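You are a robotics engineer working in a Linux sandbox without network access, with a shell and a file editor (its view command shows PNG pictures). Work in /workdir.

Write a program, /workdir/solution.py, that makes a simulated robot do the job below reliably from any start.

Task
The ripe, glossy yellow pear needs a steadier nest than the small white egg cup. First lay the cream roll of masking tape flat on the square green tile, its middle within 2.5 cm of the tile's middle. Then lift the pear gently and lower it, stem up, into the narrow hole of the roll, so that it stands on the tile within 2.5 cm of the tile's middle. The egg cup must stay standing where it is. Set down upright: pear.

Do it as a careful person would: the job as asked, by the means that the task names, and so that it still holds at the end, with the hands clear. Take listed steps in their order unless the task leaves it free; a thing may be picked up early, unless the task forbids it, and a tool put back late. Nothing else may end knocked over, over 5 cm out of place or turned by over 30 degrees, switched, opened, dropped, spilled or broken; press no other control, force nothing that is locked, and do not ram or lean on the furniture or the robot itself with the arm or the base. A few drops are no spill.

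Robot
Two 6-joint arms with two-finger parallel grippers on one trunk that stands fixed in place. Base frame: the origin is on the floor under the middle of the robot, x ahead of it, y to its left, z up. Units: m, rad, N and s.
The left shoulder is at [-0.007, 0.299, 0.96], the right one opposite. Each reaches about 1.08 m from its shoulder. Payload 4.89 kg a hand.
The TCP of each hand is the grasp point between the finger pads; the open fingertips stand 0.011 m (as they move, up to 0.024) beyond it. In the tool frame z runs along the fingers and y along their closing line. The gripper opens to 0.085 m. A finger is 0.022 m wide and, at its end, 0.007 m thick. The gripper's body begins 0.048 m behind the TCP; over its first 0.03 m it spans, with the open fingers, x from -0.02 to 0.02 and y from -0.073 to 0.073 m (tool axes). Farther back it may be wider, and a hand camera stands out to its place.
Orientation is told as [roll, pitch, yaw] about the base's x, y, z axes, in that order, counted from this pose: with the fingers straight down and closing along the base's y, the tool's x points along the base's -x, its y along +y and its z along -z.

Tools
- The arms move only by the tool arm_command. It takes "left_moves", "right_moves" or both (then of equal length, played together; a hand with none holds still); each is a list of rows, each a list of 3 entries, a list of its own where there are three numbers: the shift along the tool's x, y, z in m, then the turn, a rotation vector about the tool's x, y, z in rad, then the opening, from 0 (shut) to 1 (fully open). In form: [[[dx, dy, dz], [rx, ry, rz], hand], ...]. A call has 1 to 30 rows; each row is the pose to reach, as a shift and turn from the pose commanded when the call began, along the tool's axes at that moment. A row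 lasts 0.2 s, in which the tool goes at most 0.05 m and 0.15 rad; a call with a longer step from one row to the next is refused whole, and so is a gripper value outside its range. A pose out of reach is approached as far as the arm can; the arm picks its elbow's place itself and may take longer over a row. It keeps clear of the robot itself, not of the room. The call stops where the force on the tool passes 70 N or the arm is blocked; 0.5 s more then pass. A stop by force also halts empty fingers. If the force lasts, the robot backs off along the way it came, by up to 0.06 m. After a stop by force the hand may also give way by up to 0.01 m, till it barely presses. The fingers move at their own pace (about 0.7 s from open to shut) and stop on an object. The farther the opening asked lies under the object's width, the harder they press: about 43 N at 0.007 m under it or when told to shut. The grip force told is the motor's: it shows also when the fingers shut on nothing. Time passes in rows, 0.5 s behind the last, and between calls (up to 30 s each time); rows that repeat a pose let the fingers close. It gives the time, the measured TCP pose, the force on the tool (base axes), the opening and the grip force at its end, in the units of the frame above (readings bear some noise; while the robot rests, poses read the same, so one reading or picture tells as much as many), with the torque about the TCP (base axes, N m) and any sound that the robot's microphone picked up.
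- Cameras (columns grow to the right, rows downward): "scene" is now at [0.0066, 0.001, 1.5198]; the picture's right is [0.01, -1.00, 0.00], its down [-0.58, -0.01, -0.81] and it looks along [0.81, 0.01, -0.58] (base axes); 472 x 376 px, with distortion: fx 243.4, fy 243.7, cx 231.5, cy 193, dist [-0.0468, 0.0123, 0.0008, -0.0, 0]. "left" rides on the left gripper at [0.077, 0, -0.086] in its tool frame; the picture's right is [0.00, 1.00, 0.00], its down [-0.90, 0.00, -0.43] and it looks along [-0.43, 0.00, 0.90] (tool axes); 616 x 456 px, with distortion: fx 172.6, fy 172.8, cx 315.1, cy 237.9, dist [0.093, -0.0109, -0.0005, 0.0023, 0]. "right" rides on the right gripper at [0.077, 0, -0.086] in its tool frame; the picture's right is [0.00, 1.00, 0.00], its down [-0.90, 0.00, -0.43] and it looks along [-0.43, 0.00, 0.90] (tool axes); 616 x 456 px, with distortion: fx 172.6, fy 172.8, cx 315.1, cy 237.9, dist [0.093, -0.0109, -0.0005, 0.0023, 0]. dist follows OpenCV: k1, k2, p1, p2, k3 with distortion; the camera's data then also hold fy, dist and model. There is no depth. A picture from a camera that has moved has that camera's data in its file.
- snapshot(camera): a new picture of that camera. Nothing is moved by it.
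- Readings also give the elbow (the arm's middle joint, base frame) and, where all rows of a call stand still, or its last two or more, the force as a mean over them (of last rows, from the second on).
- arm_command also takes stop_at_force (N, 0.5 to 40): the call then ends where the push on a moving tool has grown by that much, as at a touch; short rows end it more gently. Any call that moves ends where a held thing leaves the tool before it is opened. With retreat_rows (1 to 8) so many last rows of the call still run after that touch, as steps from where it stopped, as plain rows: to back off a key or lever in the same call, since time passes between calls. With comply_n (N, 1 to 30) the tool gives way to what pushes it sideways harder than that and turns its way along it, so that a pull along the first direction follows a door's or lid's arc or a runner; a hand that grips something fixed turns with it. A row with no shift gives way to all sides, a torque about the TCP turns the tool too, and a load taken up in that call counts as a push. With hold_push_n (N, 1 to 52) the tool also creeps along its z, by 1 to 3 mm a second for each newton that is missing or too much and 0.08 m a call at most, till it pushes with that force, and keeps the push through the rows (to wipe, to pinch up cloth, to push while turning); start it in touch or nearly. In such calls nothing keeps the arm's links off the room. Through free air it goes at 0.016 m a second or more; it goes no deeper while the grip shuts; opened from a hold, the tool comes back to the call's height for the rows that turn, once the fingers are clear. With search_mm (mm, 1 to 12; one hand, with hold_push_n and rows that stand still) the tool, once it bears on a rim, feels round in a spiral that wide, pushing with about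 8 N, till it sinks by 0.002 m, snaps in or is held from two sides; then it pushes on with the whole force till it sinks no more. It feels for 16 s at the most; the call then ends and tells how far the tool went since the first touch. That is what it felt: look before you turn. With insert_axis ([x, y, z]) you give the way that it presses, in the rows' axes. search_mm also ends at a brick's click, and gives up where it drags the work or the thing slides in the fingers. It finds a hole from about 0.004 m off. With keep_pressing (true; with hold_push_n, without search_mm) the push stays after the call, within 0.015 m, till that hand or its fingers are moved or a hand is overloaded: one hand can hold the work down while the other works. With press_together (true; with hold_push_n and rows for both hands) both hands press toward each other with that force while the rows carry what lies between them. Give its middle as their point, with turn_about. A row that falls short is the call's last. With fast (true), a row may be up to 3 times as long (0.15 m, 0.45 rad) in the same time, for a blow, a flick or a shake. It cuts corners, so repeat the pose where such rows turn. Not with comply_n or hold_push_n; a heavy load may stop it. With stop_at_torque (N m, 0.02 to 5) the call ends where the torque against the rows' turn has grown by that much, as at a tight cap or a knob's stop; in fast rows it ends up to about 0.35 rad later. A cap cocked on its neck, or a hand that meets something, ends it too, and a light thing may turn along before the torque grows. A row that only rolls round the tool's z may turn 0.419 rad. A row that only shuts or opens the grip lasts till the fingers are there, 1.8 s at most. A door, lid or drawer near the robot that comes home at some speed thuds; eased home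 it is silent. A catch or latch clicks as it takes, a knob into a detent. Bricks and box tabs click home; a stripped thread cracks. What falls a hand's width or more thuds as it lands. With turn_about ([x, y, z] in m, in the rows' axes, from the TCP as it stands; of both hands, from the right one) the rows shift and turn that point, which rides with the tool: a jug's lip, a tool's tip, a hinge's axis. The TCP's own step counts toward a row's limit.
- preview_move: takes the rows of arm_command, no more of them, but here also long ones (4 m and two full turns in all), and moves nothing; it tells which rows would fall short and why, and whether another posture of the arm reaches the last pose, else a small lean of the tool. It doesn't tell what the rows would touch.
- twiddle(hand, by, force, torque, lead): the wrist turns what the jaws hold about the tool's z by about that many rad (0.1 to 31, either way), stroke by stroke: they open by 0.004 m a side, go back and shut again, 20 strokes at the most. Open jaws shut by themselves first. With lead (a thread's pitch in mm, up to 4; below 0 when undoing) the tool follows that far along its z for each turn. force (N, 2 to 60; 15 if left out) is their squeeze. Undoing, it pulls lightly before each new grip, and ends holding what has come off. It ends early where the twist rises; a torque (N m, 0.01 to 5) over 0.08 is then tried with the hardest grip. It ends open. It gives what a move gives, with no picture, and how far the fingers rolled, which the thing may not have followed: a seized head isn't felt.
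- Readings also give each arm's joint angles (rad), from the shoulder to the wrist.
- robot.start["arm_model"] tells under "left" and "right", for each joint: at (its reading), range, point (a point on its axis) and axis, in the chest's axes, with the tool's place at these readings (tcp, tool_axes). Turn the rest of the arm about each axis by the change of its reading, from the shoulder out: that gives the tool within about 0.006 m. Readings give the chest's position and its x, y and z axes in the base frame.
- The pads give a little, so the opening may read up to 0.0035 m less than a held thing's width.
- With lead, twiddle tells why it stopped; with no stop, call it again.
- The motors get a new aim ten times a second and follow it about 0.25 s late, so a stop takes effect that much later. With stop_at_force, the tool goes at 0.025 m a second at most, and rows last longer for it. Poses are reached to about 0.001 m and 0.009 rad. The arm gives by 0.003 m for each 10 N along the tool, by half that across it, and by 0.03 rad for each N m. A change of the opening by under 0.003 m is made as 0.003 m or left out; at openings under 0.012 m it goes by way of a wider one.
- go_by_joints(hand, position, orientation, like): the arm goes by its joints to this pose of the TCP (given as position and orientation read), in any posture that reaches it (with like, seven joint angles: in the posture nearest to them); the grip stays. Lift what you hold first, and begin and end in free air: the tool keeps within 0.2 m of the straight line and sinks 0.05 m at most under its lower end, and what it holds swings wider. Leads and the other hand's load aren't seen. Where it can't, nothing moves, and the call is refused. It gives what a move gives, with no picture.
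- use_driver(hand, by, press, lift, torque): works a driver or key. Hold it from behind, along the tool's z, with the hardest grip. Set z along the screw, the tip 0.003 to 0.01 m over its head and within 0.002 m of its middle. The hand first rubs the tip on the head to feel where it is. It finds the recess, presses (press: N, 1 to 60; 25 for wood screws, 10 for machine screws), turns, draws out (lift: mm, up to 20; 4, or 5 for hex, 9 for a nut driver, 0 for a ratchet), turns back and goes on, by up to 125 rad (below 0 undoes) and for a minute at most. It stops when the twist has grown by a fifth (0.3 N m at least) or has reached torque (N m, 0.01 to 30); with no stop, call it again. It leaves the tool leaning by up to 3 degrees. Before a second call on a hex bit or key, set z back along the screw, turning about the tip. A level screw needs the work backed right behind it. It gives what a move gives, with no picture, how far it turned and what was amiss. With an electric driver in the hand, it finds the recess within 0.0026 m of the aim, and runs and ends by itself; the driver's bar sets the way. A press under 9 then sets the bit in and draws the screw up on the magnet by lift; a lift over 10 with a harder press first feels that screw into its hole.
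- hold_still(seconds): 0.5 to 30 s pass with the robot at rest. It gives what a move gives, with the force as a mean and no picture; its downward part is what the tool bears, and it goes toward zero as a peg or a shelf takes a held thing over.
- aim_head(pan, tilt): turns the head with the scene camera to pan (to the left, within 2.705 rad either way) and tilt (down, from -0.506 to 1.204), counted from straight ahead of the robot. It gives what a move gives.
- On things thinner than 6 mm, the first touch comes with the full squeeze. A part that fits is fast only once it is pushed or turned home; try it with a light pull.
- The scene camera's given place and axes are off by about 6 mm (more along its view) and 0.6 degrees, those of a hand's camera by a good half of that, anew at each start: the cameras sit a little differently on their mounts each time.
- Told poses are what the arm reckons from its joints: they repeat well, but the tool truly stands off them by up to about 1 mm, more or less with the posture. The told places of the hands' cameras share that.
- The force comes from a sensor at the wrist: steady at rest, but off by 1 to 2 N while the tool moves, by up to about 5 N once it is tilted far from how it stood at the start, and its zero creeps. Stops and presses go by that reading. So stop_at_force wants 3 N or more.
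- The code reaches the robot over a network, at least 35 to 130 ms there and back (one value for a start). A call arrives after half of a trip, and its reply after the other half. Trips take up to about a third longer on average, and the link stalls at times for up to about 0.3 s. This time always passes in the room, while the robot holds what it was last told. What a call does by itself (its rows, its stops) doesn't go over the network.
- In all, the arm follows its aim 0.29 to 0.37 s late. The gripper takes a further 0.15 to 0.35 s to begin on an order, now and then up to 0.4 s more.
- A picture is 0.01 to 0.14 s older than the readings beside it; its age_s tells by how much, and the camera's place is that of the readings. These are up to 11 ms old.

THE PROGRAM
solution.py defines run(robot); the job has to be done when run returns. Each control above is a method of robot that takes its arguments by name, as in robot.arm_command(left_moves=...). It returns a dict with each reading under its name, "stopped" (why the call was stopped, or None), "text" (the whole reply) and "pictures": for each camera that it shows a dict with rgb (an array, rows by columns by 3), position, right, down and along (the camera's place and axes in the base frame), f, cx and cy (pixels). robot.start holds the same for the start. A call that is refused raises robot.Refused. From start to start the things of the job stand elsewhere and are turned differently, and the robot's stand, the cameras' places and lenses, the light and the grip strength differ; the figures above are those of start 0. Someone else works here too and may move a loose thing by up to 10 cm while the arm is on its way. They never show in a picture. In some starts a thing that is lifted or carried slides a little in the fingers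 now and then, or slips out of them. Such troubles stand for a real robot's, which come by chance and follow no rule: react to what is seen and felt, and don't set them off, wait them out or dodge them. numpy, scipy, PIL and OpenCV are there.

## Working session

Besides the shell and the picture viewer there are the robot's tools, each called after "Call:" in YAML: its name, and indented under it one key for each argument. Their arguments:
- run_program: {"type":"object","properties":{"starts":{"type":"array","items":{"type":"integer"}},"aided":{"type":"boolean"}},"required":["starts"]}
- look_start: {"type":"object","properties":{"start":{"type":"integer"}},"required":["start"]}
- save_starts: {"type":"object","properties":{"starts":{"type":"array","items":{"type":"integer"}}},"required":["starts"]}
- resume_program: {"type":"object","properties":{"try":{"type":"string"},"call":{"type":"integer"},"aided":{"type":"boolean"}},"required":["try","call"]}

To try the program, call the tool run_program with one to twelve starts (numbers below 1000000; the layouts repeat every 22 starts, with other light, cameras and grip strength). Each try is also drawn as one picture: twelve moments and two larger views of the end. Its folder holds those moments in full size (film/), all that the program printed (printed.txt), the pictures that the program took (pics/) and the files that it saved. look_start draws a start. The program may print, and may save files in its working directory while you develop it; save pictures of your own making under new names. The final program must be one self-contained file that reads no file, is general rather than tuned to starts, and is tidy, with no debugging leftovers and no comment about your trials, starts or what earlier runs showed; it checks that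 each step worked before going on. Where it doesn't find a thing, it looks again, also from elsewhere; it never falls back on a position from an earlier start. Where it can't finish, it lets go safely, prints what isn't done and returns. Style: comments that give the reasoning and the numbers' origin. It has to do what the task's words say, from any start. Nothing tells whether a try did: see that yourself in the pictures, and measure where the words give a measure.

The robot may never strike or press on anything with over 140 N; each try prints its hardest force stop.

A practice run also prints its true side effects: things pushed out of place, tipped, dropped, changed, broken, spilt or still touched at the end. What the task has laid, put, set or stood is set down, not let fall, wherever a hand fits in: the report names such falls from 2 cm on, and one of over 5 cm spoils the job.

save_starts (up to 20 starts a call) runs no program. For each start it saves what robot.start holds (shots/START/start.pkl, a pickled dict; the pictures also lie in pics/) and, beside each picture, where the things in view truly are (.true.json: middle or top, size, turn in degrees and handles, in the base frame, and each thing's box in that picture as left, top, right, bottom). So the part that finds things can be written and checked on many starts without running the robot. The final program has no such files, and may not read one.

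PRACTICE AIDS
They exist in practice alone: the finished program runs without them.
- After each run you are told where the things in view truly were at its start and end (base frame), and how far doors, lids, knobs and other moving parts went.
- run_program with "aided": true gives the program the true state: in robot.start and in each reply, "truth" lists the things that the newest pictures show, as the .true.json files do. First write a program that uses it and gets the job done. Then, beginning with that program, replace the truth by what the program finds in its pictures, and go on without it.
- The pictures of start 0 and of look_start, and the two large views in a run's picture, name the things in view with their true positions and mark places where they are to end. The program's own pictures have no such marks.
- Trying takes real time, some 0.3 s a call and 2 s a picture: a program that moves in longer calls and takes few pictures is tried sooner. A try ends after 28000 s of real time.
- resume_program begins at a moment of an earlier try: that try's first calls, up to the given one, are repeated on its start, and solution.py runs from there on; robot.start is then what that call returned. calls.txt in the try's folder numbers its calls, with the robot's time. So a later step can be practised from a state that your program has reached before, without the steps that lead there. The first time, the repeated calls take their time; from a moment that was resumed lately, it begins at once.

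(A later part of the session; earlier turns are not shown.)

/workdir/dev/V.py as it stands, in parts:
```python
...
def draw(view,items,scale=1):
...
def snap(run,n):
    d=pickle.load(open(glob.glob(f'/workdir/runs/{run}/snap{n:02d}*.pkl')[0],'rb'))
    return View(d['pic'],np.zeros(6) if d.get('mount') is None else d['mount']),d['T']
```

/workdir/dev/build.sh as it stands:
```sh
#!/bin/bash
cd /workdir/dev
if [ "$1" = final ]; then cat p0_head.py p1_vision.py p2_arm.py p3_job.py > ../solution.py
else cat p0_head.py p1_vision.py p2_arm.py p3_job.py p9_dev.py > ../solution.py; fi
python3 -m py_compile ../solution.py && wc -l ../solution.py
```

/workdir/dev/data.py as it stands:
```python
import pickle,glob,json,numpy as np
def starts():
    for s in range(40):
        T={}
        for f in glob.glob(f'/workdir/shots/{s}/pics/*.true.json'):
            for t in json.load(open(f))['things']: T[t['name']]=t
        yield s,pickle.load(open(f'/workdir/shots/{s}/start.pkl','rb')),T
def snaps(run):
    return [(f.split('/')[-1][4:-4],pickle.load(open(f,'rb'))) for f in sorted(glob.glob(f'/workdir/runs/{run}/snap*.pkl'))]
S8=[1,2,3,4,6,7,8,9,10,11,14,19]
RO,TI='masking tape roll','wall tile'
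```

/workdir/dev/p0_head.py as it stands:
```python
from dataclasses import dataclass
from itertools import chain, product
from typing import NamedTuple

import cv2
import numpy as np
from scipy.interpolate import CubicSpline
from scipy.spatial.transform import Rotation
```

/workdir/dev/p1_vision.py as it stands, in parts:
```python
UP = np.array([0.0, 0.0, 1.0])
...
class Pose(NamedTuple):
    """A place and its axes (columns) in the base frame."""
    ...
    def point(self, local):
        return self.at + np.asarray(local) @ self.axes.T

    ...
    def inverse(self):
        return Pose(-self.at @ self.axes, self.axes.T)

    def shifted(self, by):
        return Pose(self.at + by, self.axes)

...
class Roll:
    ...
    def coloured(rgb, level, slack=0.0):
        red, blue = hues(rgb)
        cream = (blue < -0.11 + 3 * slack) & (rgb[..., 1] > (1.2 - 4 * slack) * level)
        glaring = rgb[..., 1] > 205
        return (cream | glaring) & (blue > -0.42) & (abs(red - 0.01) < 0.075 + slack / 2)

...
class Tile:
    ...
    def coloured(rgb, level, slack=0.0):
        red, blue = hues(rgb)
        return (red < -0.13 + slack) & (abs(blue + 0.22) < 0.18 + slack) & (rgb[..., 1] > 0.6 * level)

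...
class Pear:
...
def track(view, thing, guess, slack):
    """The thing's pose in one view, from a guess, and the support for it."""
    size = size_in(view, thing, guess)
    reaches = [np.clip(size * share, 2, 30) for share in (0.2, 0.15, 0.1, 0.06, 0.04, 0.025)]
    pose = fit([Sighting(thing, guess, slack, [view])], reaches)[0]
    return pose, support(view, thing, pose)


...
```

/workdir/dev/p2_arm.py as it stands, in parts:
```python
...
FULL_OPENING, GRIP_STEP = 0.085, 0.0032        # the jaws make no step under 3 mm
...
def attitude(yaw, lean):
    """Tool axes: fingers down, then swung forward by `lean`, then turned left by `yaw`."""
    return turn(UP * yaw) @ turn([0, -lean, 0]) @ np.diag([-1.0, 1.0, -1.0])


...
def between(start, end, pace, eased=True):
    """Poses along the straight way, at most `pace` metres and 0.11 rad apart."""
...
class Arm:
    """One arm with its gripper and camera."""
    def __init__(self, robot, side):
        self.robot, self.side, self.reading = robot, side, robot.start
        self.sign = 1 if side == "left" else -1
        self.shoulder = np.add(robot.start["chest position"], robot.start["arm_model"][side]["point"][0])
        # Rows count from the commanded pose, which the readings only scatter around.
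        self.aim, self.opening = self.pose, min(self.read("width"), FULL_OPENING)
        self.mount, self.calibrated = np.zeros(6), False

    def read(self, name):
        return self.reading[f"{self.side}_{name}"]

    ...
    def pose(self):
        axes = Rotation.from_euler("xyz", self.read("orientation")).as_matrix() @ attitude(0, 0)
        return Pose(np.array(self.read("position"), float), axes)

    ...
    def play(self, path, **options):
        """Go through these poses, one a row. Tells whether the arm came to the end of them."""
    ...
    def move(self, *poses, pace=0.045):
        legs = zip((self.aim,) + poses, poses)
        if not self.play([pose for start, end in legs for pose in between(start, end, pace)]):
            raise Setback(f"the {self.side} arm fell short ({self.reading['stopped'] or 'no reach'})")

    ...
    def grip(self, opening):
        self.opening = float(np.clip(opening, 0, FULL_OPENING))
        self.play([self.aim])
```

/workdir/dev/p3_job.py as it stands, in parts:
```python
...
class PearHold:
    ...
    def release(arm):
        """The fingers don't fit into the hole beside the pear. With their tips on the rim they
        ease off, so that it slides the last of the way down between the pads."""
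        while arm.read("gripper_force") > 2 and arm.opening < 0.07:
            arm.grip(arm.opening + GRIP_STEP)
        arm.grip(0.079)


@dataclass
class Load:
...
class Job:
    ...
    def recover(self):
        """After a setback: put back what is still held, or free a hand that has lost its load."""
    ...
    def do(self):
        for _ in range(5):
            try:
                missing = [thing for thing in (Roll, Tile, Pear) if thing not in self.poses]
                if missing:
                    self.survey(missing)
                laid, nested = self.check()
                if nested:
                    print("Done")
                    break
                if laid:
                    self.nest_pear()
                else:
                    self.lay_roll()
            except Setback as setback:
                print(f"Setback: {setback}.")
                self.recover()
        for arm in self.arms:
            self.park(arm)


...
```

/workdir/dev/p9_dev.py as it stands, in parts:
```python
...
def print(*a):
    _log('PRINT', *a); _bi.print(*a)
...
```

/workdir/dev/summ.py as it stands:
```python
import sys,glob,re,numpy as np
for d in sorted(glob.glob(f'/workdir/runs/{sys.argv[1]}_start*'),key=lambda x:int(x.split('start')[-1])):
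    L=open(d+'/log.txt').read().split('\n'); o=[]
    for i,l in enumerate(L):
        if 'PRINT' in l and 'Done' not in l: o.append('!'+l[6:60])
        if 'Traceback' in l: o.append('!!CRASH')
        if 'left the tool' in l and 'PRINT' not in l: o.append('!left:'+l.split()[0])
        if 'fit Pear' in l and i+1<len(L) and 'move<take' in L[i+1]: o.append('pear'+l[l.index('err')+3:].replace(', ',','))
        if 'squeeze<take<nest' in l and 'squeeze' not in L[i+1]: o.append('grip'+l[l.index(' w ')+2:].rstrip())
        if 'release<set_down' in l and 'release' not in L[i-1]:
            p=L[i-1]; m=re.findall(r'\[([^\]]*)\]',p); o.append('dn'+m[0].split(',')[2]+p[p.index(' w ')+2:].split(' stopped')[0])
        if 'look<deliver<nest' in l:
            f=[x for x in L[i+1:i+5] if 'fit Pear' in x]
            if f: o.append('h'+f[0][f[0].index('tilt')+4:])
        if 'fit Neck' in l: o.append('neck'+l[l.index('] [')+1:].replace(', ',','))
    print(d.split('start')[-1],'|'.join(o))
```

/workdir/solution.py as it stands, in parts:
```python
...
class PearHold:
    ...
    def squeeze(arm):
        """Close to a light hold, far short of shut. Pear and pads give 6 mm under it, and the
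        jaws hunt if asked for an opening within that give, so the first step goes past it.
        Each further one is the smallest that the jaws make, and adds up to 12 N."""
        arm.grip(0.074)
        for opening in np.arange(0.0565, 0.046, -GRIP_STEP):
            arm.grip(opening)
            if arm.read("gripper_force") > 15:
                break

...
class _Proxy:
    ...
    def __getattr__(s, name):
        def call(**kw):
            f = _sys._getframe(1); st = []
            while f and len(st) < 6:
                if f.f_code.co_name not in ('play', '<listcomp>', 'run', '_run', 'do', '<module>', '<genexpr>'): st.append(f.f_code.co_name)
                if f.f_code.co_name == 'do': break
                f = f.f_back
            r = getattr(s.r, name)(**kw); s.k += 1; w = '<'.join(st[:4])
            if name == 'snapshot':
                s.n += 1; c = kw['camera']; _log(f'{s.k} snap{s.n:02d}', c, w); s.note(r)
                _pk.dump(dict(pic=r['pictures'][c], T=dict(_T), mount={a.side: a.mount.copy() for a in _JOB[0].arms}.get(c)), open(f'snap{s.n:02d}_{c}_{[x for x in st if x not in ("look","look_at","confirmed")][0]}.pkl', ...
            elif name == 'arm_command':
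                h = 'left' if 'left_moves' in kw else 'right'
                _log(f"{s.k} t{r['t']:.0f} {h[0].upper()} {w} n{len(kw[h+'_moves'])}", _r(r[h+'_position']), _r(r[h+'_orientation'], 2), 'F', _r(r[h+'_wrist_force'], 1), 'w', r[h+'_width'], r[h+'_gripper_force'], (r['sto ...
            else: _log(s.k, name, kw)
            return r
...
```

```bash
cd /workdir/dev && cp p3_job.py p3_job_v1.py && python3 - <<'E'
s=open('p3_job.py').read()
s=s.replace('''            arm.grip(arm.opening + GRIP_STEP)
        arm.grip(0.079)
''','''            arm.grip(arm.opening + GRIP_STEP)
        # Fingertips that reach into the hole would shove the roll as they open, so they rise first.
        arm.move(arm.aim.shifted(UP * 0.012), pace=0.01)
        arm.grip(0.079)
''')
s=s.replace("for _ in range(5):\n            try:\n                missing","for _ in range(8):\n            try:\n                self.recover()\n                missing")
s=s.replace('''                print(f"Setback: {setback}.")
                self.recover()
''','''                print(f"Setback: {setback}.")
''')
open('p3_job.py','w').write(s)
E
./build.sh
```

```text
1054 ../solution.py
```

Call:
run_program:
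  starts: [100,101,102,103,104,105,106,107,108,109,110,111]

```text
start 100: the program ran to its end; ended at 140 s after 75 calls; force stops 0; side effects: none; picture: runs/017_start100/film.png
truly, at the start (base frame, m): masking tape roll middle [0.646, 0.325, 0.947], turned 0.0 degrees; wall tile middle [0.688, -0.181, 0.924], turned -45.0 degrees; pear middle [0.75, -0.376, 1.028], turned 39.0 degrees; egg cup middle [0.754, -0.372, 0.951], turned 39.0 degrees
truly, at the end (base frame, m): masking tape roll middle [0.687, -0.182, 0.953], turned 6.0 degrees; wall tile middle [0.688, -0.181, 0.924], turned -45.0 degrees; pear middle [0.687, -0.18, 0.977], turned 56.0 degrees; egg cup middle [0.754, -0.373, 0.951], turned 39.0 degrees
truly, parts that move: tap spout turns from -45 (shut) to 50 (open) degrees: 0 at the start, 0 to 0 on the way, 0 at the end; tap lever turns from 0 (shut) to 28 (open) degrees: -0 at the start, -0 to -0 on the way, -0 at the end; upper sink drawer slides from 0 (shut) to 380 (open) mm: 0 at the start, 0 to 0 on the way, 0 at the end
Done

start 101: the program ran to its end; ended at 139 s after 74 calls; force stops 0; side effects: none; picture: runs/017_start101/film.png
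truly, at the start (base frame, m): masking tape roll middle [0.646, 0.275, 0.947], turned 0.0 degrees; wall tile middle [0.755, -0.156, 0.924], turned 177.0 degrees; pear middle [0.879, -0.413, 1.028], turned -32.0 degrees; egg cup middle [0.883, -0.416, 0.951], turned -33.0 degrees
truly, at the end (base frame, m): masking tape roll middle [0.751, -0.153, 0.953], turned 43.0 degrees; wall tile middle [0.755, -0.156, 0.924], turned 177.0 degrees; pear middle [0.752, -0.153, 0.977], turned -5.0 degrees; egg cup middle [0.883, -0.416, 0.951], turned -33.0 degrees
truly, parts that move: tap spout turns from -45 (shut) to 50 (open) degrees: 0 at the start, 0 to 0 on the way, 0 at the end; upper sink drawer slides from 0 (shut) to 380 (open) mm: 0 at the start, 0 to 0 on the way, 0 at the end; kettle lid turns from 0 (shut) to 82 (open) degrees: -0 at the start, -0 to -0 on the way, -0 at the end
Done

start 102: the program ran to its end; ended at 130 s after 76 calls; force stops 0; side effects: none; picture: runs/017_start102/film.png
truly, at the start (base frame, m): masking tape roll middle [0.596, 0.275, 0.947], turned 0.0 degrees; wall tile middle [0.669, -0.199, 0.924], turned 66.0 degrees; pear middle [0.668, -0.31, 1.028], turned -72.0 degrees; egg cup middle [0.669, -0.315, 0.951], turned -73.0 degrees; steel scourer middle [0.684, 0.17, 0.942]
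truly, at the end (base frame, m): masking tape roll middle [0.667, -0.198, 0.953], turned -75.0 degrees; wall tile middle [0.669, -0.199, 0.924], turned 66.0 degrees; pear middle [0.668, -0.196, 0.977], turned -75.0 degrees; egg cup middle [0.67, -0.314, 0.951], turned -72.0 degrees
truly, parts that move: tap spout turns from -45 (shut) to 50 (open) degrees: 0 at the start, 0 to 0 on the way, 0 at the end; upper sink drawer slides from 0 (shut) to 380 (open) mm: 0 at the start, 0 to 0 on the way, 0 at the end
Done

start 103: the program ran to its end; ended at 141 s after 74 calls; force stops 0; side effects: none; picture: runs/017_start103/film.png
truly, at the start (base frame, m): masking tape roll middle [0.596, 0.275, 0.947], turned 0.0 degrees; wall tile middle [0.609, -0.211, 0.924], turned 64.0 degrees; pear middle [0.751, -0.366, 1.028], turned -35.0 degrees; egg cup middle [0.755, -0.369, 0.951], turned -36.0 degrees; steel scourer middle [0.684, 0.17, 0.942]
truly, at the end (base frame, m): masking tape roll middle [0.606, -0.216, 0.953], turned -34.0 degrees; wall tile middle [0.609, -0.211, 0.924], turned 64.0 degrees; pear middle [0.605, -0.213, 0.977], turned -28.0 degrees; egg cup middle [0.755, -0.369, 0.951], turned -36.0 degrees
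truly, parts that move: tap spout turns from -45 (shut) to 50 (open) degrees: 0 at the start, 0 to 0 on the way, 0 at the end; tap lever turns from 0 (shut) to 28 (open) degrees: -0 at the start, -0 to -0 on the way, -0 at the end; upper sink drawer slides from 0 (shut) to 380 (open) mm: 0 at the start, 0 to 0 on the way, 0 at the end
Done

start 104: the program ran to its end; ended at 144 s after 75 calls; force stops 0; side effects: none; picture: runs/017_start104/film.png
truly, at the start (base frame, m): masking tape roll middle [0.696, 0.325, 0.947], turned 0.0 degrees; wall tile middle [0.827, -0.112, 0.924], turned -111.0 degrees; pear middle [0.751, -0.407, 1.028], turned 152.0 degrees; egg cup middle [0.747, -0.404, 0.951], turned 151.0 degrees
truly, at the end (base frame, m): masking tape roll middle [0.824, -0.112, 0.953], turned -5.0 degrees; wall tile middle [0.827, -0.112, 0.924], turned -111.0 degrees; pear middle [0.824, -0.113, 0.977], turned 175.0 degrees; egg cup middle [0.747, -0.404, 0.951], turned 151.0 degrees
truly, parts that move: tap spout turns from -45 (shut) to 50 (open) degrees: 0 at the start, 0 to 0 on the way, 0 at the end; tap lever turns from 0 (shut) to 28 (open) degrees: -0 at the start, -0 to -0 on the way, -0 at the end; upper sink drawer slides from 0 (shut) to 380 (open) mm: 0 at the start, 0 to 0 on the way, 0 at the end
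Done

start 105: the program ran to its end; ended at 137 s after 74 calls; force stops 0; side effects: none; picture: runs/017_start105/film.png
truly, at the start (base frame, m): masking tape roll middle [0.646, 0.275, 0.947], turned 0.0 degrees; wall tile middle [0.72, -0.088, 0.924], turned 98.0 degrees; pear middle [0.934, -0.308, 1.028], turned -120.0 degrees; egg cup middle [0.931, -0.313, 0.951], turned -121.0 degrees; steel scourer middle [0.734, 0.17, 0.942]
truly, at the end (base frame, m): masking tape roll middle [0.72, -0.082, 0.953], turned -30.0 degrees; wall tile middle [0.72, -0.088, 0.924], turned 98.0 degrees; pear middle [0.721, -0.083, 0.977], turned -105.0 degrees; egg cup middle [0.932, -0.311, 0.951], turned -121.0 degrees
truly, parts that move: tap spout turns from -45 (shut) to 50 (open) degrees: 0 at the start, 0 to 0 on the way, 0 at the end; tap lever turns from 0 (shut) to 28 (open) degrees: -0 at the start, -0 to -0 on the way, -0 at the end; upper sink drawer slides from 0 (shut) to 380 (open) mm: 0 at the start, 0 to 0 on the way, 0 at the end
Done

start 106: the program ran to its end; ended at 143 s after 75 calls; force stops 0; side effects: none; picture: runs/017_start106/film.png
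truly, at the start (base frame, m): masking tape roll middle [0.596, 0.325, 0.947], turned 0.0 degrees; wall tile middle [0.71, -0.09, 0.924], turned 28.0 degrees; pear middle [1.028, -0.356, 1.028], turned -166.0 degrees; egg cup middle [1.023, -0.357, 0.951], turned -167.0 degrees; steel scourer middle [0.684, 0.22, 0.942]
truly, at the end (base frame, m): masking tape roll middle [0.7, -0.093, 0.953], turned -35.0 degrees; wall tile middle [0.71, -0.09, 0.924], turned 28.0 degrees; pear middle [0.701, -0.092, 0.977], turned -141.0 degrees; egg cup middle [1.023, -0.357, 0.951], turned -167.0 degrees
truly, parts that move: tap spout turns from -45 (shut) to 50 (open) degrees: 0 at the start, 0 to 0 on the way, 0 at the end; tap lever turns from 0 (shut) to 28 (open) degrees: -0 at the start, -0 to -0 on the way, -0 at the end; upper sink drawer slides from 0 (shut) to 380 (open) mm: 0 at the start, 0 to 0 on the way, 0 at the end; kettle lid turns from 0 (shut) to 82 (open) degrees: -0 at the start, -0 to -0 on the way, -0 at the end
Done

start 107: the program ran to its end; ended at 143 s after 75 calls; force stops 0; side effects: none; picture: runs/017_start107/film.png
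truly, at the start (base frame, m): masking tape roll middle [0.696, 0.275, 0.947], turned 0.0 degrees; wall tile middle [0.725, -0.109, 0.924], turned -120.0 degrees; pear middle [0.759, -0.396, 1.026], turned 81.0 degrees; egg cup middle [0.76, -0.387, 0.951], turned 84.0 degrees
truly, at the end (base frame, m): masking tape roll middle [0.724, -0.109, 0.953], turned -17.0 degrees; wall tile middle [0.725, -0.109, 0.924], turned -120.0 degrees; pear middle [0.725, -0.11, 0.977], turned 162.0 degrees; egg cup middle [0.76, -0.388, 0.951], turned 84.0 degrees
truly, parts that move: tap spout turns from -45 (shut) to 50 (open) degrees: 0 at the start, 0 to 0 on the way, 0 at the end; tap lever turns from 0 (shut) to 28 (open) degrees: -0 at the start, -0 to -0 on the way, -0 at the end; upper sink drawer slides from 0 (shut) to 380 (open) mm: 0 at the start, 0 to 0 on the way, 0 at the end
Done

start 108: the program ran to its end; ended at 212 s after 116 calls; force stops 0; side effects: masking tape roll was let fall 3 cm into its place; picture: runs/017_start108/film.png
truly, at the start (base frame, m): masking tape roll middle [0.696, 0.275, 0.947], turned 0.0 degrees; wall tile middle [0.752, -0.055, 0.924], turned 92.0 degrees; pear middle [1.037, -0.429, 1.028], turned 49.0 degrees; egg cup middle [1.04, -0.425, 0.951], turned 48.0 degrees
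truly, at the end (base frame, m): masking tape roll middle [0.735, -0.059, 0.953], turned -26.0 degrees; wall tile middle [0.752, -0.055, 0.924], turned 92.0 degrees; pear middle [0.725, -0.061, 0.977], turned 75.0 degrees; egg cup middle [1.04, -0.426, 0.951], turned 48.0 degrees
truly, parts that move: tap spout turns from -45 (shut) to 50 (open) degrees: 0 at the start, 0 to 0 on the way, 0 at the end; tap lever turns from 0 (shut) to 28 (open) degrees: -0 at the start, -0 to -0 on the way, -0 at the end; upper sink drawer slides from 0 (shut) to 380 (open) mm: 0 at the start, 0 to 0 on the way, 0 at the end; kettle lid turns from 0 (shut) to 82 (open) degrees: -0 at the start, -0 to -0 on the way, -0 at the end
Setback: no hand can bring the roll to the tile.
Setback: no hand can bring the roll to the tile.
Setback: no hand can bring the roll to the tile.
Setback: no hand can bring the roll to the tile.
Setback: no hand can bring the roll to the tile.
Setback: no hand can bring the roll to the tile.

start 109: the program ran to its end; ended at 139 s after 75 calls; force stops 0; side effects: none; picture: runs/017_start109/film.png
truly, at the start (base frame, m): masking tape roll middle [0.696, 0.275, 0.947], turned 0.0 degrees; wall tile middle [0.742, -0.044, 0.926], turned 104.0 degrees; pear middle [0.878, -0.227, 1.028], turned 136.0 degrees; egg cup middle [0.874, -0.223, 0.951], turned 136.0 degrees; steel scourer middle [0.784, 0.17, 0.942]
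truly, at the end (base frame, m): masking tape roll middle [0.743, -0.045, 0.955], turned -23.0 degrees; wall tile middle [0.742, -0.044, 0.926], turned 104.0 degrees; pear middle [0.744, -0.046, 0.978], turned 147.0 degrees; egg cup middle [0.874, -0.223, 0.951], turned 136.0 degrees
truly, parts that move: tap spout turns from -45 (shut) to 50 (open) degrees: 0 at the start, 0 to 0 on the way, 0 at the end; tap lever turns from 0 (shut) to 28 (open) degrees: -0 at the start, -0 to -0 on the way, -0 at the end; upper sink drawer slides from 0 (shut) to 380 (open) mm: 0 at the start, 0 to 0 on the way, 0 at the end
Done

start 110: the program ran to its end; ended at 142 s after 75 calls; force stops 0; side effects: none; picture: runs/017_start110/film.png
truly, at the start (base frame, m): masking tape roll middle [0.696, 0.225, 0.947], turned 0.0 degrees; wall tile middle [0.698, -0.194, 0.924], turned 167.0 degrees; pear middle [0.816, -0.199, 1.028], turned -46.0 degrees; egg cup middle [0.82, -0.203, 0.951], turned -47.0 degrees; steel scourer middle [0.784, 0.12, 0.942]
truly, at the end (base frame, m): masking tape roll middle [0.696, -0.196, 0.953], turned 18.0 degrees; wall tile middle [0.698, -0.194, 0.924], turned 167.0 degrees; pear middle [0.698, -0.194, 0.977], turned -45.0 degrees; egg cup middle [0.82, -0.202, 0.951], turned -46.0 degrees
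truly, parts that move: tap spout turns from -45 (shut) to 50 (open) degrees: 0 at the start, 0 to 0 on the way, 0 at the end; tap lever turns from 0 (shut) to 28 (open) degrees: -0 at the start, -0 to -0 on the way, -0 at the end; upper sink drawer slides from 0 (shut) to 380 (open) mm: 0 at the start, 0 to 0 on the way, 0 at the end
Done

start 111: the program ran to its end; ended at 231 s after 135 calls; force stops 0; side effects: none; picture: runs/017_start111/film.png
truly, at the start (base frame, m): masking tape roll middle [0.646, 0.225, 0.947], turned 0.0 degrees; wall tile middle [0.812, -0.168, 0.924], turned 111.0 degrees; pear middle [1.028, -0.194, 1.028], turned 11.0 degrees; egg cup middle [1.033, -0.193, 0.951], turned 11.0 degrees
truly, at the end (base frame, m): masking tape roll middle [0.809, -0.168, 0.953], turned 8.0 degrees; wall tile middle [0.812, -0.168, 0.924], turned 111.0 degrees; pear middle [1.028, -0.194, 1.028], turned 11.0 degrees; egg cup middle [1.033, -0.193, 0.951], turned 11.0 degrees
truly, parts that move: tap spout turns from -45 (shut) to 50 (open) degrees: 0 at the start, 0 to 0 on the way, 0 at the end; upper sink drawer slides from 0 (shut) to 380 (open) mm: 0 at the start, 0 to 0 on the way, 0 at the end; tap lever turns from 0 (shut) to 28 (open) degrees: -0 at the start, -0 to -0 on the way, -0 at the end
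Setback: the views of the pear don't agree.
Setback: the views of the pear don't agree.
Setback: the views of the pear don't agree.
Setback: the views of the pear don't agree.
Setback: the views of the pear don't agree.
Setback: the views of the pear don't agree.
Setback: the views of the pear don't agree.
```

```bash
cd /workdir/runs && head -118 017_start108/log.txt | cut -c1-175
```

```text
1 t3 L move<park<wide_views<survey n13 [0.4, 0.48, 1.22] [-0.0, 0.0, 0.0] F [0.1, -0.5, 0.0] w 0.0852 0.2 
2 t6 R move<park<wide_views<survey n10 [0.4, -0.48, 1.22] [0.0, 0.0, 0.0] F [0.0, 0.4, 0.0] w 0.0852 0.0 
3 aim_head {'pan': 0, 'tilt': 0.62}
4 snap01 scene wide_views<survey
      detect Roll ([0.704, 0.28, 0.948], 0.99) 
      detect Tile ([0.767, -0.051, 0.919], 1.0) 
      detect Pear ([1.068, -0.438, 1.015], 1.0) 
5 t12 L move<go<look_at<confirmed n21 [0.714, -0.027, 1.084] [-0.0, -0.6, -0.42] F [0.6, -0.5, 0.1] w 0.0852 0.1 
6 snap02 left look<look_at<confirmed<find
      detect Tile ([0.753, -0.06, 0.917], 0.97) 
7 t15 L move<go<look_at<confirmed n11 [0.749, 0.279, 1.119] [-0.0, 0.0, -0.01] F [-0.1, -0.3, -0.1] w 0.0852 0.1 
8 snap03 left look<look_at<confirmed<find
      detect Roll ([0.694, 0.271, 0.941], 1.0) 
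9 t17 L grip<take<lay_roll n1 [0.749, 0.279, 1.119] [-0.0, 0.0, -0.01] F [0.2, -0.2, 0.0] w 0.0452 0.1 
10 t18 L move<go<line_up<take n4 [0.694, 0.315, 1.022] [0.01, -0.01, 0.0] F [0.4, -0.1, 0.3] w 0.0452 0.0 
11 snap04 left look<line_up<take<lay_roll
      detect Roll ([0.695, 0.27, 0.941], 0.91) 
12 t20 L move<take<lay_roll n1 [0.695, 0.315, 1.022] [0.01, -0.02, 0.0] F [0.1, -0.1, -0.1] w 0.0452 0.0 
13 t24 L feel<take<lay_roll n17 [0.695, 0.315, 0.958] [0.01, -0.02, 0.0] F [0.0, 0.2, 0.4] w 0.0452 0.0 
14 snap05 left look<take<lay_roll
      fit Roll [0.696, 0.271, 0.941] [0.71] 
15 t26 L grip<squeeze<take<lay_roll n1 [0.695, 0.314, 0.957] [0.01, -0.02, 0.0] F [-0.3, 0.5, 1.2] w 0.0128 25.6 
16 t28 L move<take<lay_roll n4 [0.695, 0.315, 0.962] [0.01, -0.02, 0.0] F [0.6, -0.2, -1.5] w 0.0128 26.0 
17 t30 L move<take<lay_roll n9 [0.695, 0.315, 1.02] [0.01, -0.02, 0.0] F [0.2, -0.3, -2.1] w 0.0128 25.6 
18 snap06 left look<look<deliver<lay_roll
      fit Roll [0.697, 0.269, 1.001] [0.62] 
19 t34 L move<go<hover<deliver n17 [0.77, -0.017, 1.023] [-0.01, 0.01, -0.4] F [-0.3, 0.1, -1.4] w 0.0128 26.1 
20 snap07 left look<look<deliver<lay_roll
      fit Roll [0.753, -0.061, 1.0] [0.66] 
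      detect Tile ([0.75, -0.059, 0.918], 0.57) 
21 t36 L move<set_down<deliver<lay_roll n1 [0.766, -0.014, 1.022] [-0.01, 0.01, -0.4] F [0.1, -0.1, -1.7] w 0.0128 25.2 
22 t38 L feel<set_down<deliver<lay_roll n9 [0.766, -0.014, 0.997] [-0.01, 0.01, -0.4] F [-0.1, 0.0, -1.2] w 0.0128 25.9 
23 t44 L feel<set_down<deliver<lay_roll n29 [0.767, -0.014, 0.967] [-0.01, 0.01, -0.4] F [0.1, 0.2, 1.1] w 0.0128 25.9 stopped in row 25 (left hand): the force on the tool cha
24 t45 L grip<release<set_down<deliver n1 [0.767, -0.014, 0.967] [-0.01, 0.01, -0.4] F [-0.1, 0.4, 0.1] w 0.04 0.1 
25 t47 L move<set_down<deliver<lay_roll n7 [0.766, -0.014, 1.032] [-0.01, 0.01, -0.4] F [-0.1, -0.2, -0.7] w 0.04 0.0 
26 t52 L move<park<go<look_at n22 [0.403, 0.482, 1.221] [-0.0, 0.0, -0.0] F [0.2, -0.3, -0.3] w 0.04 0.1 
27 t57 R move<go<look_at<confirmed n19 [0.759, -0.055, 1.123] [-0.0, -0.2, 0.31] F [0.0, -0.1, -0.1] w 0.0852 0.2 
28 snap08 right look<look_at<confirmed<find
      detect Roll ([0.746, -0.059, 0.953], 1.0) 
29 t61 R move<go<look_at<measure_nest n17 [0.775, -0.093, 1.083] [-0.0, 0.0, -0.89] F [-0.4, 0.4, -0.2] w 0.0852 0.1 
30 snap09 right look<look_at<measure_nest<check
31 t64 R move<go<look_at<measure_nest n13 [0.682, -0.033, 1.082] [0.0, -0.8, -0.39] F [0.1, -0.3, 0.9] w 0.0852 0.1 
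32 snap10 right look<look_at<measure_nest<check
33 t67 R move<go<look_at<measure_nest n10 [0.661, -0.086, 1.103] [0.0, -0.8, 0.31] F [0.2, 1.5, 0.8] w 0.0852 0.0 
34 snap11 right look<look_at<measure_nest<check
35 t70 R move<go<look_at<measure_nest n10 [0.71, -0.117, 1.083] [-0.0, -0.8, 1.01] F [0.5, 1.6, 0.0] w 0.0852 0.0 
36 snap12 right look<look_at<measure_nest<check
37 t73 R move<go<look_at<measure_nest n13 [0.749, -0.014, 1.083] [0.0, -0.0, 1.5] F [-0.1, -0.2, -0.1] w 0.0852 0.1 
38 snap13 right look<look_at<measure_nest<check
      detect Tile None 
      detect Tile ([0.752, -0.06, 0.92], 0.4) 
      fit Roll [0.75, -0.055, 0.953] [1.0, 1.0, 0.99, 1.0, 0.98, 0.98] 
      fit Tile [0.752, -0.055, 0.924] [0.2, 0.05, 0.28, 0.3, 0.4, 0.12] 
39 t75 R grip<nest_pear n1 [0.749, -0.014, 1.082] [0.0, -0.0, 1.5] F [0.0, -0.2, 0.1] w 0.0852 0.1 
40 t81 R move<go<look_at<confirmed n25 [0.979, -0.424, 1.165] [0.0, -0.8, -0.15] F [-0.5, 0.8, 1.2] w 0.0852 0.0 
41 snap14 right look<look_at<confirmed<find
      detect Pear ([1.037, -0.432, 1.028], 0.89) 
42 t83 R move<go<look_at<nest_pear n9 [0.988, -0.386, 1.137] [-0.0, -0.9, -0.75] F [-0.5, -0.8, 1.1] w 0.0852 0.1 
43 snap15 right look<look_at<nest_pear
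44 t88 R move<go<look_at<nest_pear n17 [0.977, -0.461, 1.138] [-0.0, -0.9, 0.46] F [0.7, 1.3, 0.7] w 0.0852 0.0 
45 snap16 right look<look_at<nest_pear
      fit Pear [1.036, -0.431, 1.028] [0.98, 0.85, 0.97] 
46 t89 R grip<take<nest_pear n1 [0.977, -0.461, 1.138] [-0.0, -0.9, 0.46] F [0.9, 1.4, 0.7] w 0.0852 0.1 
47 t91 R move<go<line_up<take n8 [0.979, -0.431, 1.079] [0.16, -0.78, -0.21] F [0.2, 0.4, 0.9] w 0.0852 0.1 
48 snap17 right look<line_up<take<nest_pear
      detect Pear ([1.034, -0.431, 1.028], 0.9) 
      fit Pear [1.036, -0.431, 1.028] [0.98, 0.86, 0.96, 0.9] 
49 t92 R move<take<nest_pear n1 [0.979, -0.431, 1.079] [0.16, -0.78, -0.21] F [0.2, 0.5, 1.1] w 0.0852 0.0 
50 t96 R feel<take<nest_pear n19 [1.032, -0.43, 1.026] [0.16, -0.78, -0.21] F [-0.1, 0.7, 1.2] w 0.0852 0.1 
51 snap18 right look<take<nest_pear
      fit Pear [1.039, -0.431, 1.028] [0.5] 
52 t98 R grip<squeeze<take<nest_pear n1 [1.032, -0.43, 1.026] [0.16, -0.78, -0.21] F [-0.1, 0.6, 1.1] w 0.074 0.1 
53 t100 R grip<squeeze<take<nest_pear n1 [1.032, -0.43, 1.026] [0.16, -0.78, -0.21] F [-0.5, 0.6, 1.0] w 0.062 13.5 
54 t101 R grip<squeeze<take<nest_pear n1 [1.032, -0.43, 1.027] [0.17, -0.78, -0.21] F [-0.3, 0.4, 1.6] w 0.0612 22.7 
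55 t102 R move<take<nest_pear n4 [1.033, -0.43, 1.031] [0.16, -0.78, -0.21] F [-0.2, 0.8, -1.2] w 0.0608 22.6 
56 t104 R move<take<nest_pear n3 [1.032, -0.43, 1.046] [0.16, -0.78, -0.21] F [0.0, 0.6, -1.2] w 0.0608 21.9 
57 snap19 right look<look<deliver<nest_pear
58 t109 R move<go<hover<deliver n24 [0.746, -0.056, 1.046] [0.0, -0.75, 0.3] F [0.3, 0.7, -0.7] w 0.0588 15.9 
59 snap20 right look<look<deliver<nest_pear
      detect Roll ([0.75, -0.055, 0.953], 0.72) 
60 t110 R move<set_down<deliver<nest_pear n1 [0.746, -0.056, 1.046] [0.0, -0.75, 0.3] F [0.3, 0.9, -0.7] w 0.0588 16.5 
61 t114 R feel<set_down<deliver<nest_pear n15 [0.746, -0.056, 1.003] [0.0, -0.75, 0.3] F [0.4, 1.1, -0.7] w 0.0584 14.4 
62 t116 R feel<set_down<deliver<nest_pear n29 [0.746, -0.056, 0.993] [0.0, -0.75, 0.3] F [0.4, 1.3, -0.4] w 0.0584 13.9 stopped in row 9 (right hand): the force on the tool ch
63 t118 R grip<release<set_down<deliver n1 [0.746, -0.056, 0.993] [0.0, -0.75, 0.3] F [0.5, 0.8, 1.3] w 0.058 2.7 
64 t120 R grip<release<set_down<deliver n1 [0.746, -0.056, 0.994] [-0.01, -0.75, 0.3] F [0.5, -0.8, 3.4] w 0.06 0.0 
65 t121 R move<release<set_down<deliver n2 [0.746, -0.056, 1.005] [-0.0, -0.75, 0.3] F [0.0, 0.5, -0.8] w 0.0588 0.1 
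66 t122 R grip<release<set_down<deliver n1 [0.746, -0.055, 1.005] [-0.01, -0.75, 0.3] F [-0.2, 0.7, 0.4] w 0.0808 0.1 
67 t124 R move<set_down<deliver<nest_pear n8 [0.697, -0.071, 1.06] [-0.01, -0.75, 0.3] F [0.0, 1.1, 0.1] w 0.0788 0.1 
68 t126 R move<go<look_at<confirmed n8 [0.759, -0.051, 1.129] [0.0, -0.2, 0.32] F [0.0, 0.0, 0.1] w 0.0788 0.1 
69 snap21 right look<look_at<confirmed<find
      detect Roll ([0.734, -0.06, 0.953], 1.0) 
70 t130 R move<go<look_at<measure_nest n13 [0.67, -0.034, 1.083] [-0.01, -0.8, -0.37] F [0.0, -0.2, 1.1] w 0.0788 0.1 
71 snap22 right look<look_at<measure_nest<check
72 t133 R move<go<look_at<measure_nest n10 [0.647, -0.088, 1.104] [-0.01, -0.8, 0.32] F [0.3, 1.1, 0.5] w 0.0788 0.2 
73 snap23 right look<look_at<measure_nest<check
74 t135 R move<go<look_at<measure_nest n10 [0.698, -0.118, 1.083] [-0.01, -0.8, 1.02] F [0.6, 1.6, 0.3] w 0.0788 0.1 
75 snap24 right look<look_at<measure_nest<check
      detect Tile ([0.752, -0.055, 0.923], 0.2) 
      fit Roll [0.734, -0.06, 0.953] [1.0, 0.82, 0.88, 0.82] 
      fit Tile [0.752, -0.055, 0.923] [0.05, 0.08, 0.08, 0.18] 
PRINT Setback: no hand can bring the roll to the tile.
76 t140 R move<go<look_at<confirmed n15 [0.776, -0.045, 1.123] [-0.0, -0.0, 0.32] F [0.1, -0.2, 0.2] w 0.0788 0.0 
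77 snap25 right look<look_at<confirmed<find
      detect Roll ([0.734, -0.059, 0.953], 0.96) 
78 t144 R move<go<look_at<measure_nest n15 [0.67, -0.033, 1.082] [0.0, -0.8, -0.38] F [0.1, 0.1, 1.4] w 0.0788 0.0 
79 snap26 right look<look_at<measure_nest<check
80 t146 R move<go<look_at<measure_nest n10 [0.648, -0.088, 1.103] [-0.01, -0.8, 0.32] F [0.1, 1.0, 0.3] w 0.0788 0.0 
81 snap27 right look<look_at<measure_nest<check
82 t149 R move<go<look_at<measure_nest n10 [0.698, -0.117, 1.083] [-0.0, -0.8, 1.02] F [0.1, 1.9, 0.1] w 0.0788 0.0 
83 snap28 right look<look_at<measure_nest<check
      detect Tile ([0.751, -0.055, 0.924], 0.2) 
      fit Roll [0.734, -0.059, 0.953] [0.96, 0.84, 0.88, 0.82] 
      fit Tile [0.752, -0.055, 0.923] [0.18, 0.08, 0.08, 0.2] 
PRINT Setback: no hand can bring the roll to the tile.
84 t154 R move<go<look_at<confirmed n15 [0.776, -0.045, 1.123] [-0.0, -0.0, 0.32] F [0.0, 0.1, -0.4] w 0.0788 0.0 
85 snap29 right look<look_at<confirmed<find
      detect Roll ([0.734, -0.059, 0.953], 0.97) 
86 t158 R move<go<look_at<measure_nest n15 [0.67, -0.033, 1.082] [0.0, -0.8, -0.39] F [-0.2, 0.0, 1.0] w 0.0788 0.1 
```

```bash
cd /workdir/runs && sed -n '50,85p' 017_start111/log.txt | cut -c1-175; cd ../dev; python3 summ.py 017 | cut -c1-200; cat V.py mont.py
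```

```text
      detect Tile ([0.814, -0.169, 0.917], 0.4) 
      fit Roll [0.809, -0.168, 0.953] [1.0, 0.99, 0.98, 0.99, 1.0, 0.99] 
      fit Tile [0.812, -0.168, 0.923] [0.18, 0.08, 0.32, 0.22, 0.38, 0.1] 
38 t70 R grip<nest_pear n1 [0.815, -0.125, 1.077] [-0.0, 0.0, 1.35] F [-0.1, 0.1, 0.3] w 0.0853 0.1 
39 t75 R move<go<look_at<confirmed n21 [0.988, -0.205, 1.165] [-0.0, -0.8, 0.09] F [0.8, -1.8, 0.6] w 0.0853 0.1 
40 snap14 right look<look_at<confirmed<find
      detect Pear ([1.081, -0.188, 1.011], 0.61) 
41 t78 R move<go<look_at<nest_pear n9 [0.99, -0.138, 1.13] [-0.01, -1.0, -0.5] F [0.5, -2.2, 0.2] w 0.0853 0.0 
42 snap15 right look<look_at<nest_pear
43 t82 R move<go<look_at<nest_pear n17 [1.029, -0.23, 1.122] [-0.02, -0.9, 0.71] F [0.6, -1.2, 0.5] w 0.0853 0.0 
44 snap16 right look<look_at<nest_pear
      fit Pear [1.071, -0.187, 1.018] [0.65, 0.0, 0.05] 
PRINT Setback: the views of the pear don't agree.
45 t85 R move<go<look_at<confirmed n12 [0.818, -0.165, 1.128] [-0.01, -0.2, 0.15] F [0.3, -0.2, 0.3] w 0.0853 0.1 
46 snap17 right look<look_at<confirmed<find
      detect Roll ([0.809, -0.168, 0.953], 1.0) 
47 t88 R move<go<look_at<measure_nest n13 [0.75, -0.131, 1.082] [-0.0, -0.8, -0.54] F [0.8, -1.7, 0.5] w 0.0853 0.0 
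48 snap18 right look<look_at<measure_nest<check
49 t92 R move<go<look_at<measure_nest n10 [0.719, -0.18, 1.103] [-0.01, -0.8, 0.16] F [0.6, -1.2, -0.2] w 0.0853 0.0 
50 snap19 right look<look_at<measure_nest<check
51 t94 R move<go<look_at<measure_nest n10 [0.763, -0.219, 1.082] [-0.01, -0.8, 0.86] F [-0.1, -1.3, 0.0] w 0.0853 0.1 
52 snap20 right look<look_at<measure_nest<check
      detect Tile ([0.812, -0.168, 0.923], 0.4) 
      fit Roll [0.809, -0.168, 0.953] [1.0, 0.97, 0.98, 1.0] 
      fit Tile [0.812, -0.168, 0.924] [0.18, 0.35, 0.22, 0.4] 
53 t96 R grip<nest_pear n1 [0.763, -0.218, 1.082] [-0.01, -0.8, 0.86] F [-0.5, -1.2, -0.1] w 0.0853 0.2 
54 t99 R move<go<look_at<confirmed n11 [0.989, -0.195, 1.162] [-0.01, -0.8, 0.1] F [0.2, -1.9, 0.2] w 0.0853 0.1 
55 snap21 right look<look_at<confirmed<find
      detect Pear ([1.085, -0.19, 1.01], 0.66) 
56 t102 R move<go<look_at<nest_pear n9 [0.995, -0.14, 1.129] [0.0, -1.01, -0.51] F [1.3, -2.1, 0.0] w 0.0853 0.1 
57 snap22 right look<look_at<nest_pear
58 t106 R move<go<look_at<nest_pear n17 [1.033, -0.231, 1.121] [-0.01, -0.9, 0.7] F [0.7, -1.0, 0.3] w 0.0853 0.1 
59 snap23 right look<look_at<nest_pear
      fit Pear [1.068, -0.191, 1.02] [0.61, 0.01, 0.06] 
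PRINT Setback: the views of the pear don't agree.
60 t109 R move<go<look_at<confirmed n12 [0.818, -0.165, 1.128] [-0.01, -0.2, 0.16] F [-0.6, -0.9, -0.1] w 0.0853 0.0 
for _f in ('p0_head.py','p1_vision.py','p2_arm.py'): exec(compile(open('/workdir/dev/'+_f).read(),_f,'exec'))
from data import *
np.set_printoptions(precision=1,suppress=True,linewidth=200)
NAMES={Roll:RO,Tile:TI,Pear:'pear'}
def truth(T,th):
    t=T[NAMES[th]]; y=np.radians(t['yaw']); R=turn(UP*y)
    if th is Pear or (th is Roll and t['tilt']<=2): R=R@turn([0,-np.radians(t['tilt']),0])
    p=Pose(np.array(t['centre']),R)
    return p@Pose(np.array([-.0003,-.0011,0]),tipping(unit(np.array([-.072,-.054,1])))) if th is Pear else p
def draw(view,items,scale=1):
    im=np.clip(view.rgb[...,::-1],0,255).astype(np.uint8).copy(); im=cv2.resize(im,None,fx=scale,fy=scale,interpolation=cv2.INTER_CUBIC)
    for th,pose in items:
        if pose is None: continue
        loc=th.outline(pose.inverse().point(view.camera().at))[0]
        for p in view.pixels(pose.point(loc)):
            if np.isfinite(p).all(): cv2.circle(im,tuple(np.round((p+.5)*scale-.5).astype(int).tolist()),0 if scale<2 else 1,(0,0,255),-1)
        for p in find_edges(view,th,pose,3).found: cv2.circle(im,tuple(np.round((p+.5)*scale-.5).astype(int).tolist()),0 if scale<2 else 1,(255,0,0),-1)
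    return im
def snap(run,n):
    d=pickle.load(open(glob.glob(f'/workdir/runs/{run}/snap{n:02d}*.pkl')[0],'rb'))
    return View(d['pic'],np.zeros(6) if d.get('mount') is None else d['mount']),d['T']
import sys,cv2,numpy as np
# usage: mont.py out cols files...
out,cols,*fs=sys.argv[1:]; cols=int(cols)
ims=[cv2.imread(f) for f in fs]; H=max(i.shape[0] for i in ims); W=max(i.shape[1] for i in ims)
M=np.zeros(((len(ims)+cols-1)//cols*H,cols*W,3),np.uint8)
for k,i in enumerate(ims):
    cv2.putText(i,fs[k][-28:],(3,12),0,0.45,(0,0,255))
    M[k//cols*H:k//cols*H+i.shape[0],k%cols*W:k%cols*W+i.shape[1]]=i
cv2.imwrite(out,M)Traceback (most recent call last):
  File "/workdir/dev/summ.py", line 8, in <module>
    if 'fit Pear' in l and i+1<len(L) and 'move<take' in L[i+1]: o.append('pear'+l[l.index('err')+3:].replace(', ',','))
                                                                                   ~~~~~~~^^^^^^^
ValueError: substring not found
```

```bash
cd /workdir/dev && cat > t20.py <<'E'
exec(open('V.py').read())
ims=[]
for n in (14,15,16):
    v,_=snap('017_start111',n)
    tr=Pose(np.array([1.028,-0.194,1.028]),np.eye(3))
    p,s=track(v,Pear,tr,(0.01,0.005,0.25)); print(n,p.at*1000,s,v.level)
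    im=draw(v,[(Pear,p)]); m=(Pear.coloured(v.rgb,v.level)*255).astype(np.uint8)
    ims.append(np.vstack([im,cv2.cvtColor(m,cv2.COLOR_GRAY2BGR)]))
cv2.imwrite('/tmp/a.png',np.hstack(ims))
E
python3 t20.py
```

```text
14 [1027.5 -194.6 1029.3] 0.6756756756756757 98.75579071044922
15 [1025.4 -193.2 1029.5] 0.8938053097345132 100.63966369628906
16 [1036.5 -186.  1020.7] 0.8303571428571429 111.31388854980469
```

View /tmp/a.png

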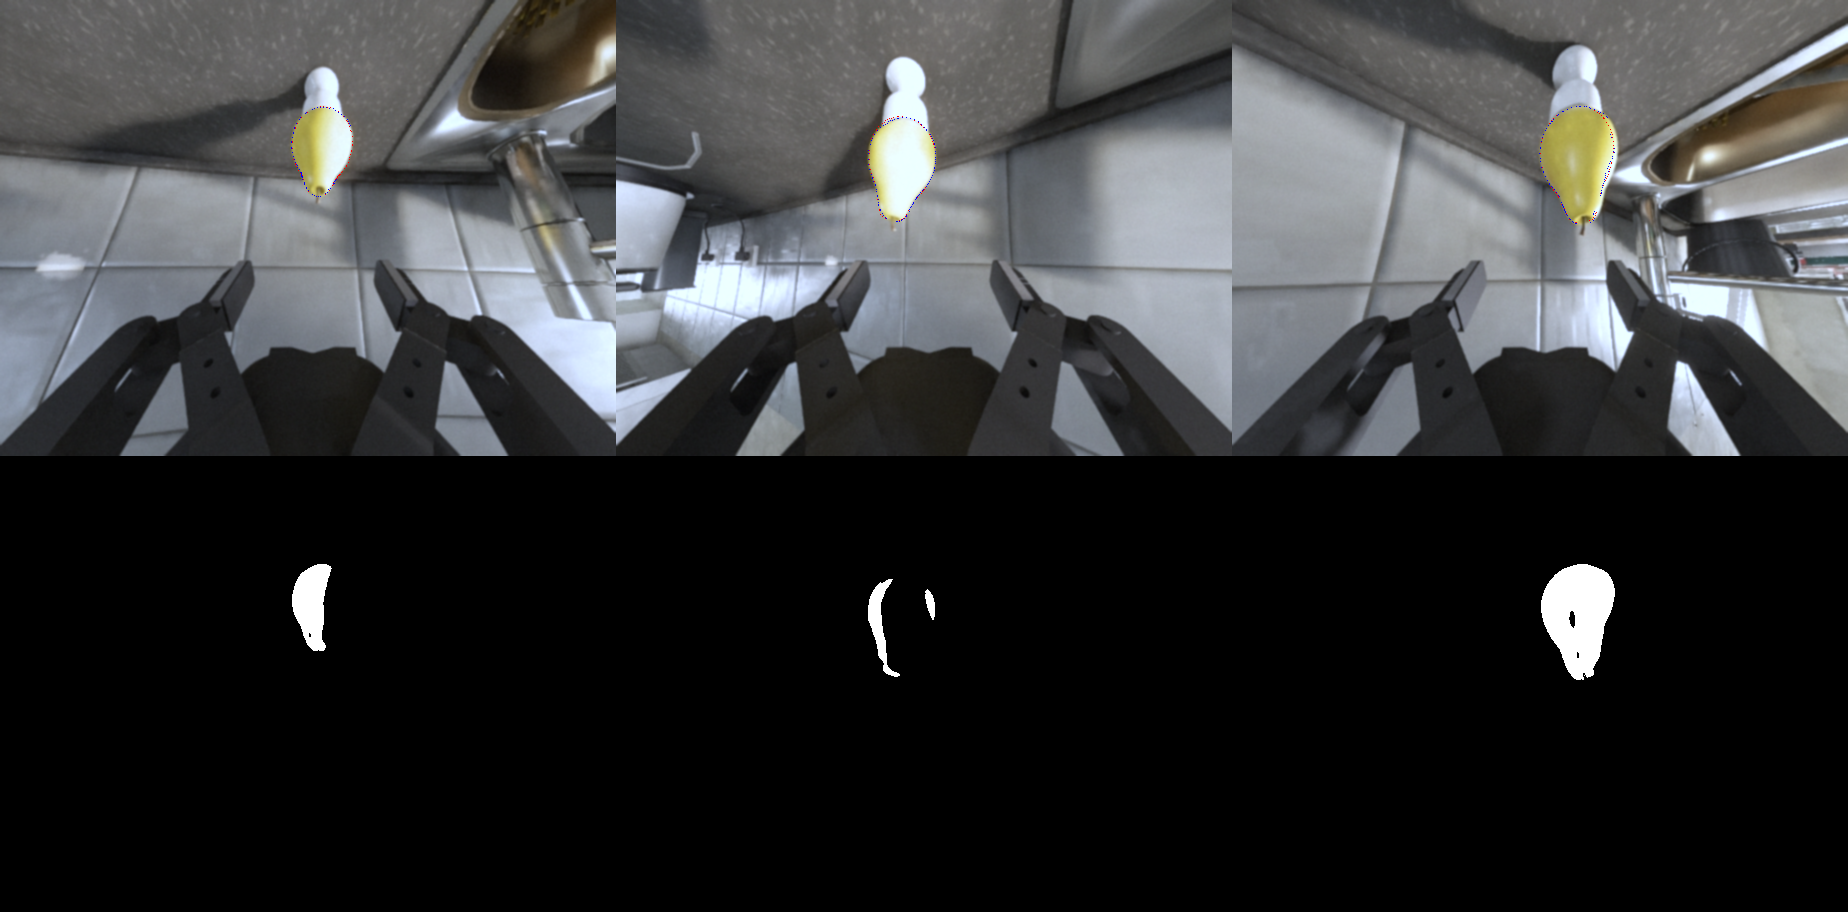

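```bash
cd /workdir/dev && cat > x_slide.py <<'E'

def run(robot):
    arm=Arm(robot,'right')
    arm.opening=0.0533
    def rep(tag):
        r=robot.snapshot(camera='right'); t=r['truth']; t=t.get('things',t) if isinstance(t,dict) else t
        p=[x for x in t if x['name']=='pear'][0]
        print(tag,'t%.1f'%r['t'],np.round(arm.pose.inverse().point(np.array(p['centre']))*1000,1),p['tilt'],p['yaw'],arm.read('width'),arm.read('gripper_force'),np.round(arm.read('wrist_force'),1))
    rep('start')
    end=Pose(np.array([0.746,-0.056,1.046]),attitude(0.3,0.75))
    path=between(arm.aim,end,0.03)
    for i in range(0,len(path),4):
        arm.play(path[i:i+4]); rep(i)
    for k in range(5):
        arm.move(arm.aim.shifted(np.array([0,-0.1*(-1)**k,0])),pace=0.03); rep('w')
E
cat p0_head.py p1_vision.py p2_arm.py x_slide.py > ../solution.py; grep -n '"arm_model"' p2_arm.py; cat > /tmp/fix.py <<'E'
s=open('/workdir/solution.py').read()
s=s.replace('np.add(robot.start["chest position"], robot.start["arm_model"][side]["point"][0])','np.array([0.06,-0.42,0.96])')
open('/workdir/solution.py','w').write(s)
E
python3 /tmp/fix.py; sed -n '54,58p' ../runs/017_start108/calls.txt | cut -c1-200
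```

```text
61:        self.shoulder = np.add(robot.start["chest position"], robot.start["arm_model"][side]["point"][0])
54 101.0 s arm_command
55 102.5 s arm_command
56 103.8 s arm_command
57 103.8 s snapshot
58 109.4 s arm_command
```

Call:
resume_program:
  try: "017_start108"
  call: 56
  aided: true

```text
start 108: the program crashed; ended at 104 s after 1 calls; force stops 0; side effects: pear is still touched; picture: runs/018_start108/film.png
truly, at the start (base frame, m): masking tape roll middle [0.696, 0.275, 0.947], turned 0.0 degrees; wall tile middle [0.752, -0.055, 0.924], turned 92.0 degrees; pear middle [1.037, -0.429, 1.028], turned 49.0 degrees; egg cup middle [1.04, -0.425, 0.951], turned 48.0 degrees
truly, at the end (base frame, m): masking tape roll middle [0.751, -0.054, 0.953], turned -23.0 degrees; wall tile middle [0.752, -0.055, 0.924], turned 92.0 degrees; pear middle [1.037, -0.43, 1.047], turned 49.0 degrees; egg cup middle [1.04, -0.426, 0.951], turned 48.0 degrees; safety glasses middle [0.95, -0.551, 0.937], turned 0.0 degrees; kettle lid middle [0.981, -0.855, 1.135], turned to -0.0 degrees (shut 0.0, open 82.0); kettle base middle [0.98, -0.852, 0.931], turned -90.0 degrees
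truly, parts that move: tap spout turns from -45 (shut) to 50 (open) degrees: 0 at the start, 0 to 0 on the way, 0 at the end; upper sink drawer slides from 0 (shut) to 380 (open) mm: 0 at the start, 0 to 0 on the way, 0 at the end; kettle lid turns from 0 (shut) to 82 (open) degrees: -0 at the start, -0 to -0 on the way, -0 at the end
Traceback (most recent call last):
  File "solution.py", line 547, in run
    rep('start')
    ~~~^^^^^^^^^
  File "solution.py", line 546, in rep
    print(tag,'t%.1f'%r['t'],np.round(arm.pose.inverse().point(np.array(p['centre']))*1000,1),p['tilt'],p['yaw'],arm.read('width'),arm.read('gripper_force'),np.round(arm.read('wrist_force'),1))
                      ~^^^^^
KeyError: 't'
```

```bash
cd /workdir && sed -i "s/'t%.1f'%r\['t'\]/'t%.1f'%arm.reading['t']/" solution.py dev/x_slide.py
```

```text
(no output)
```

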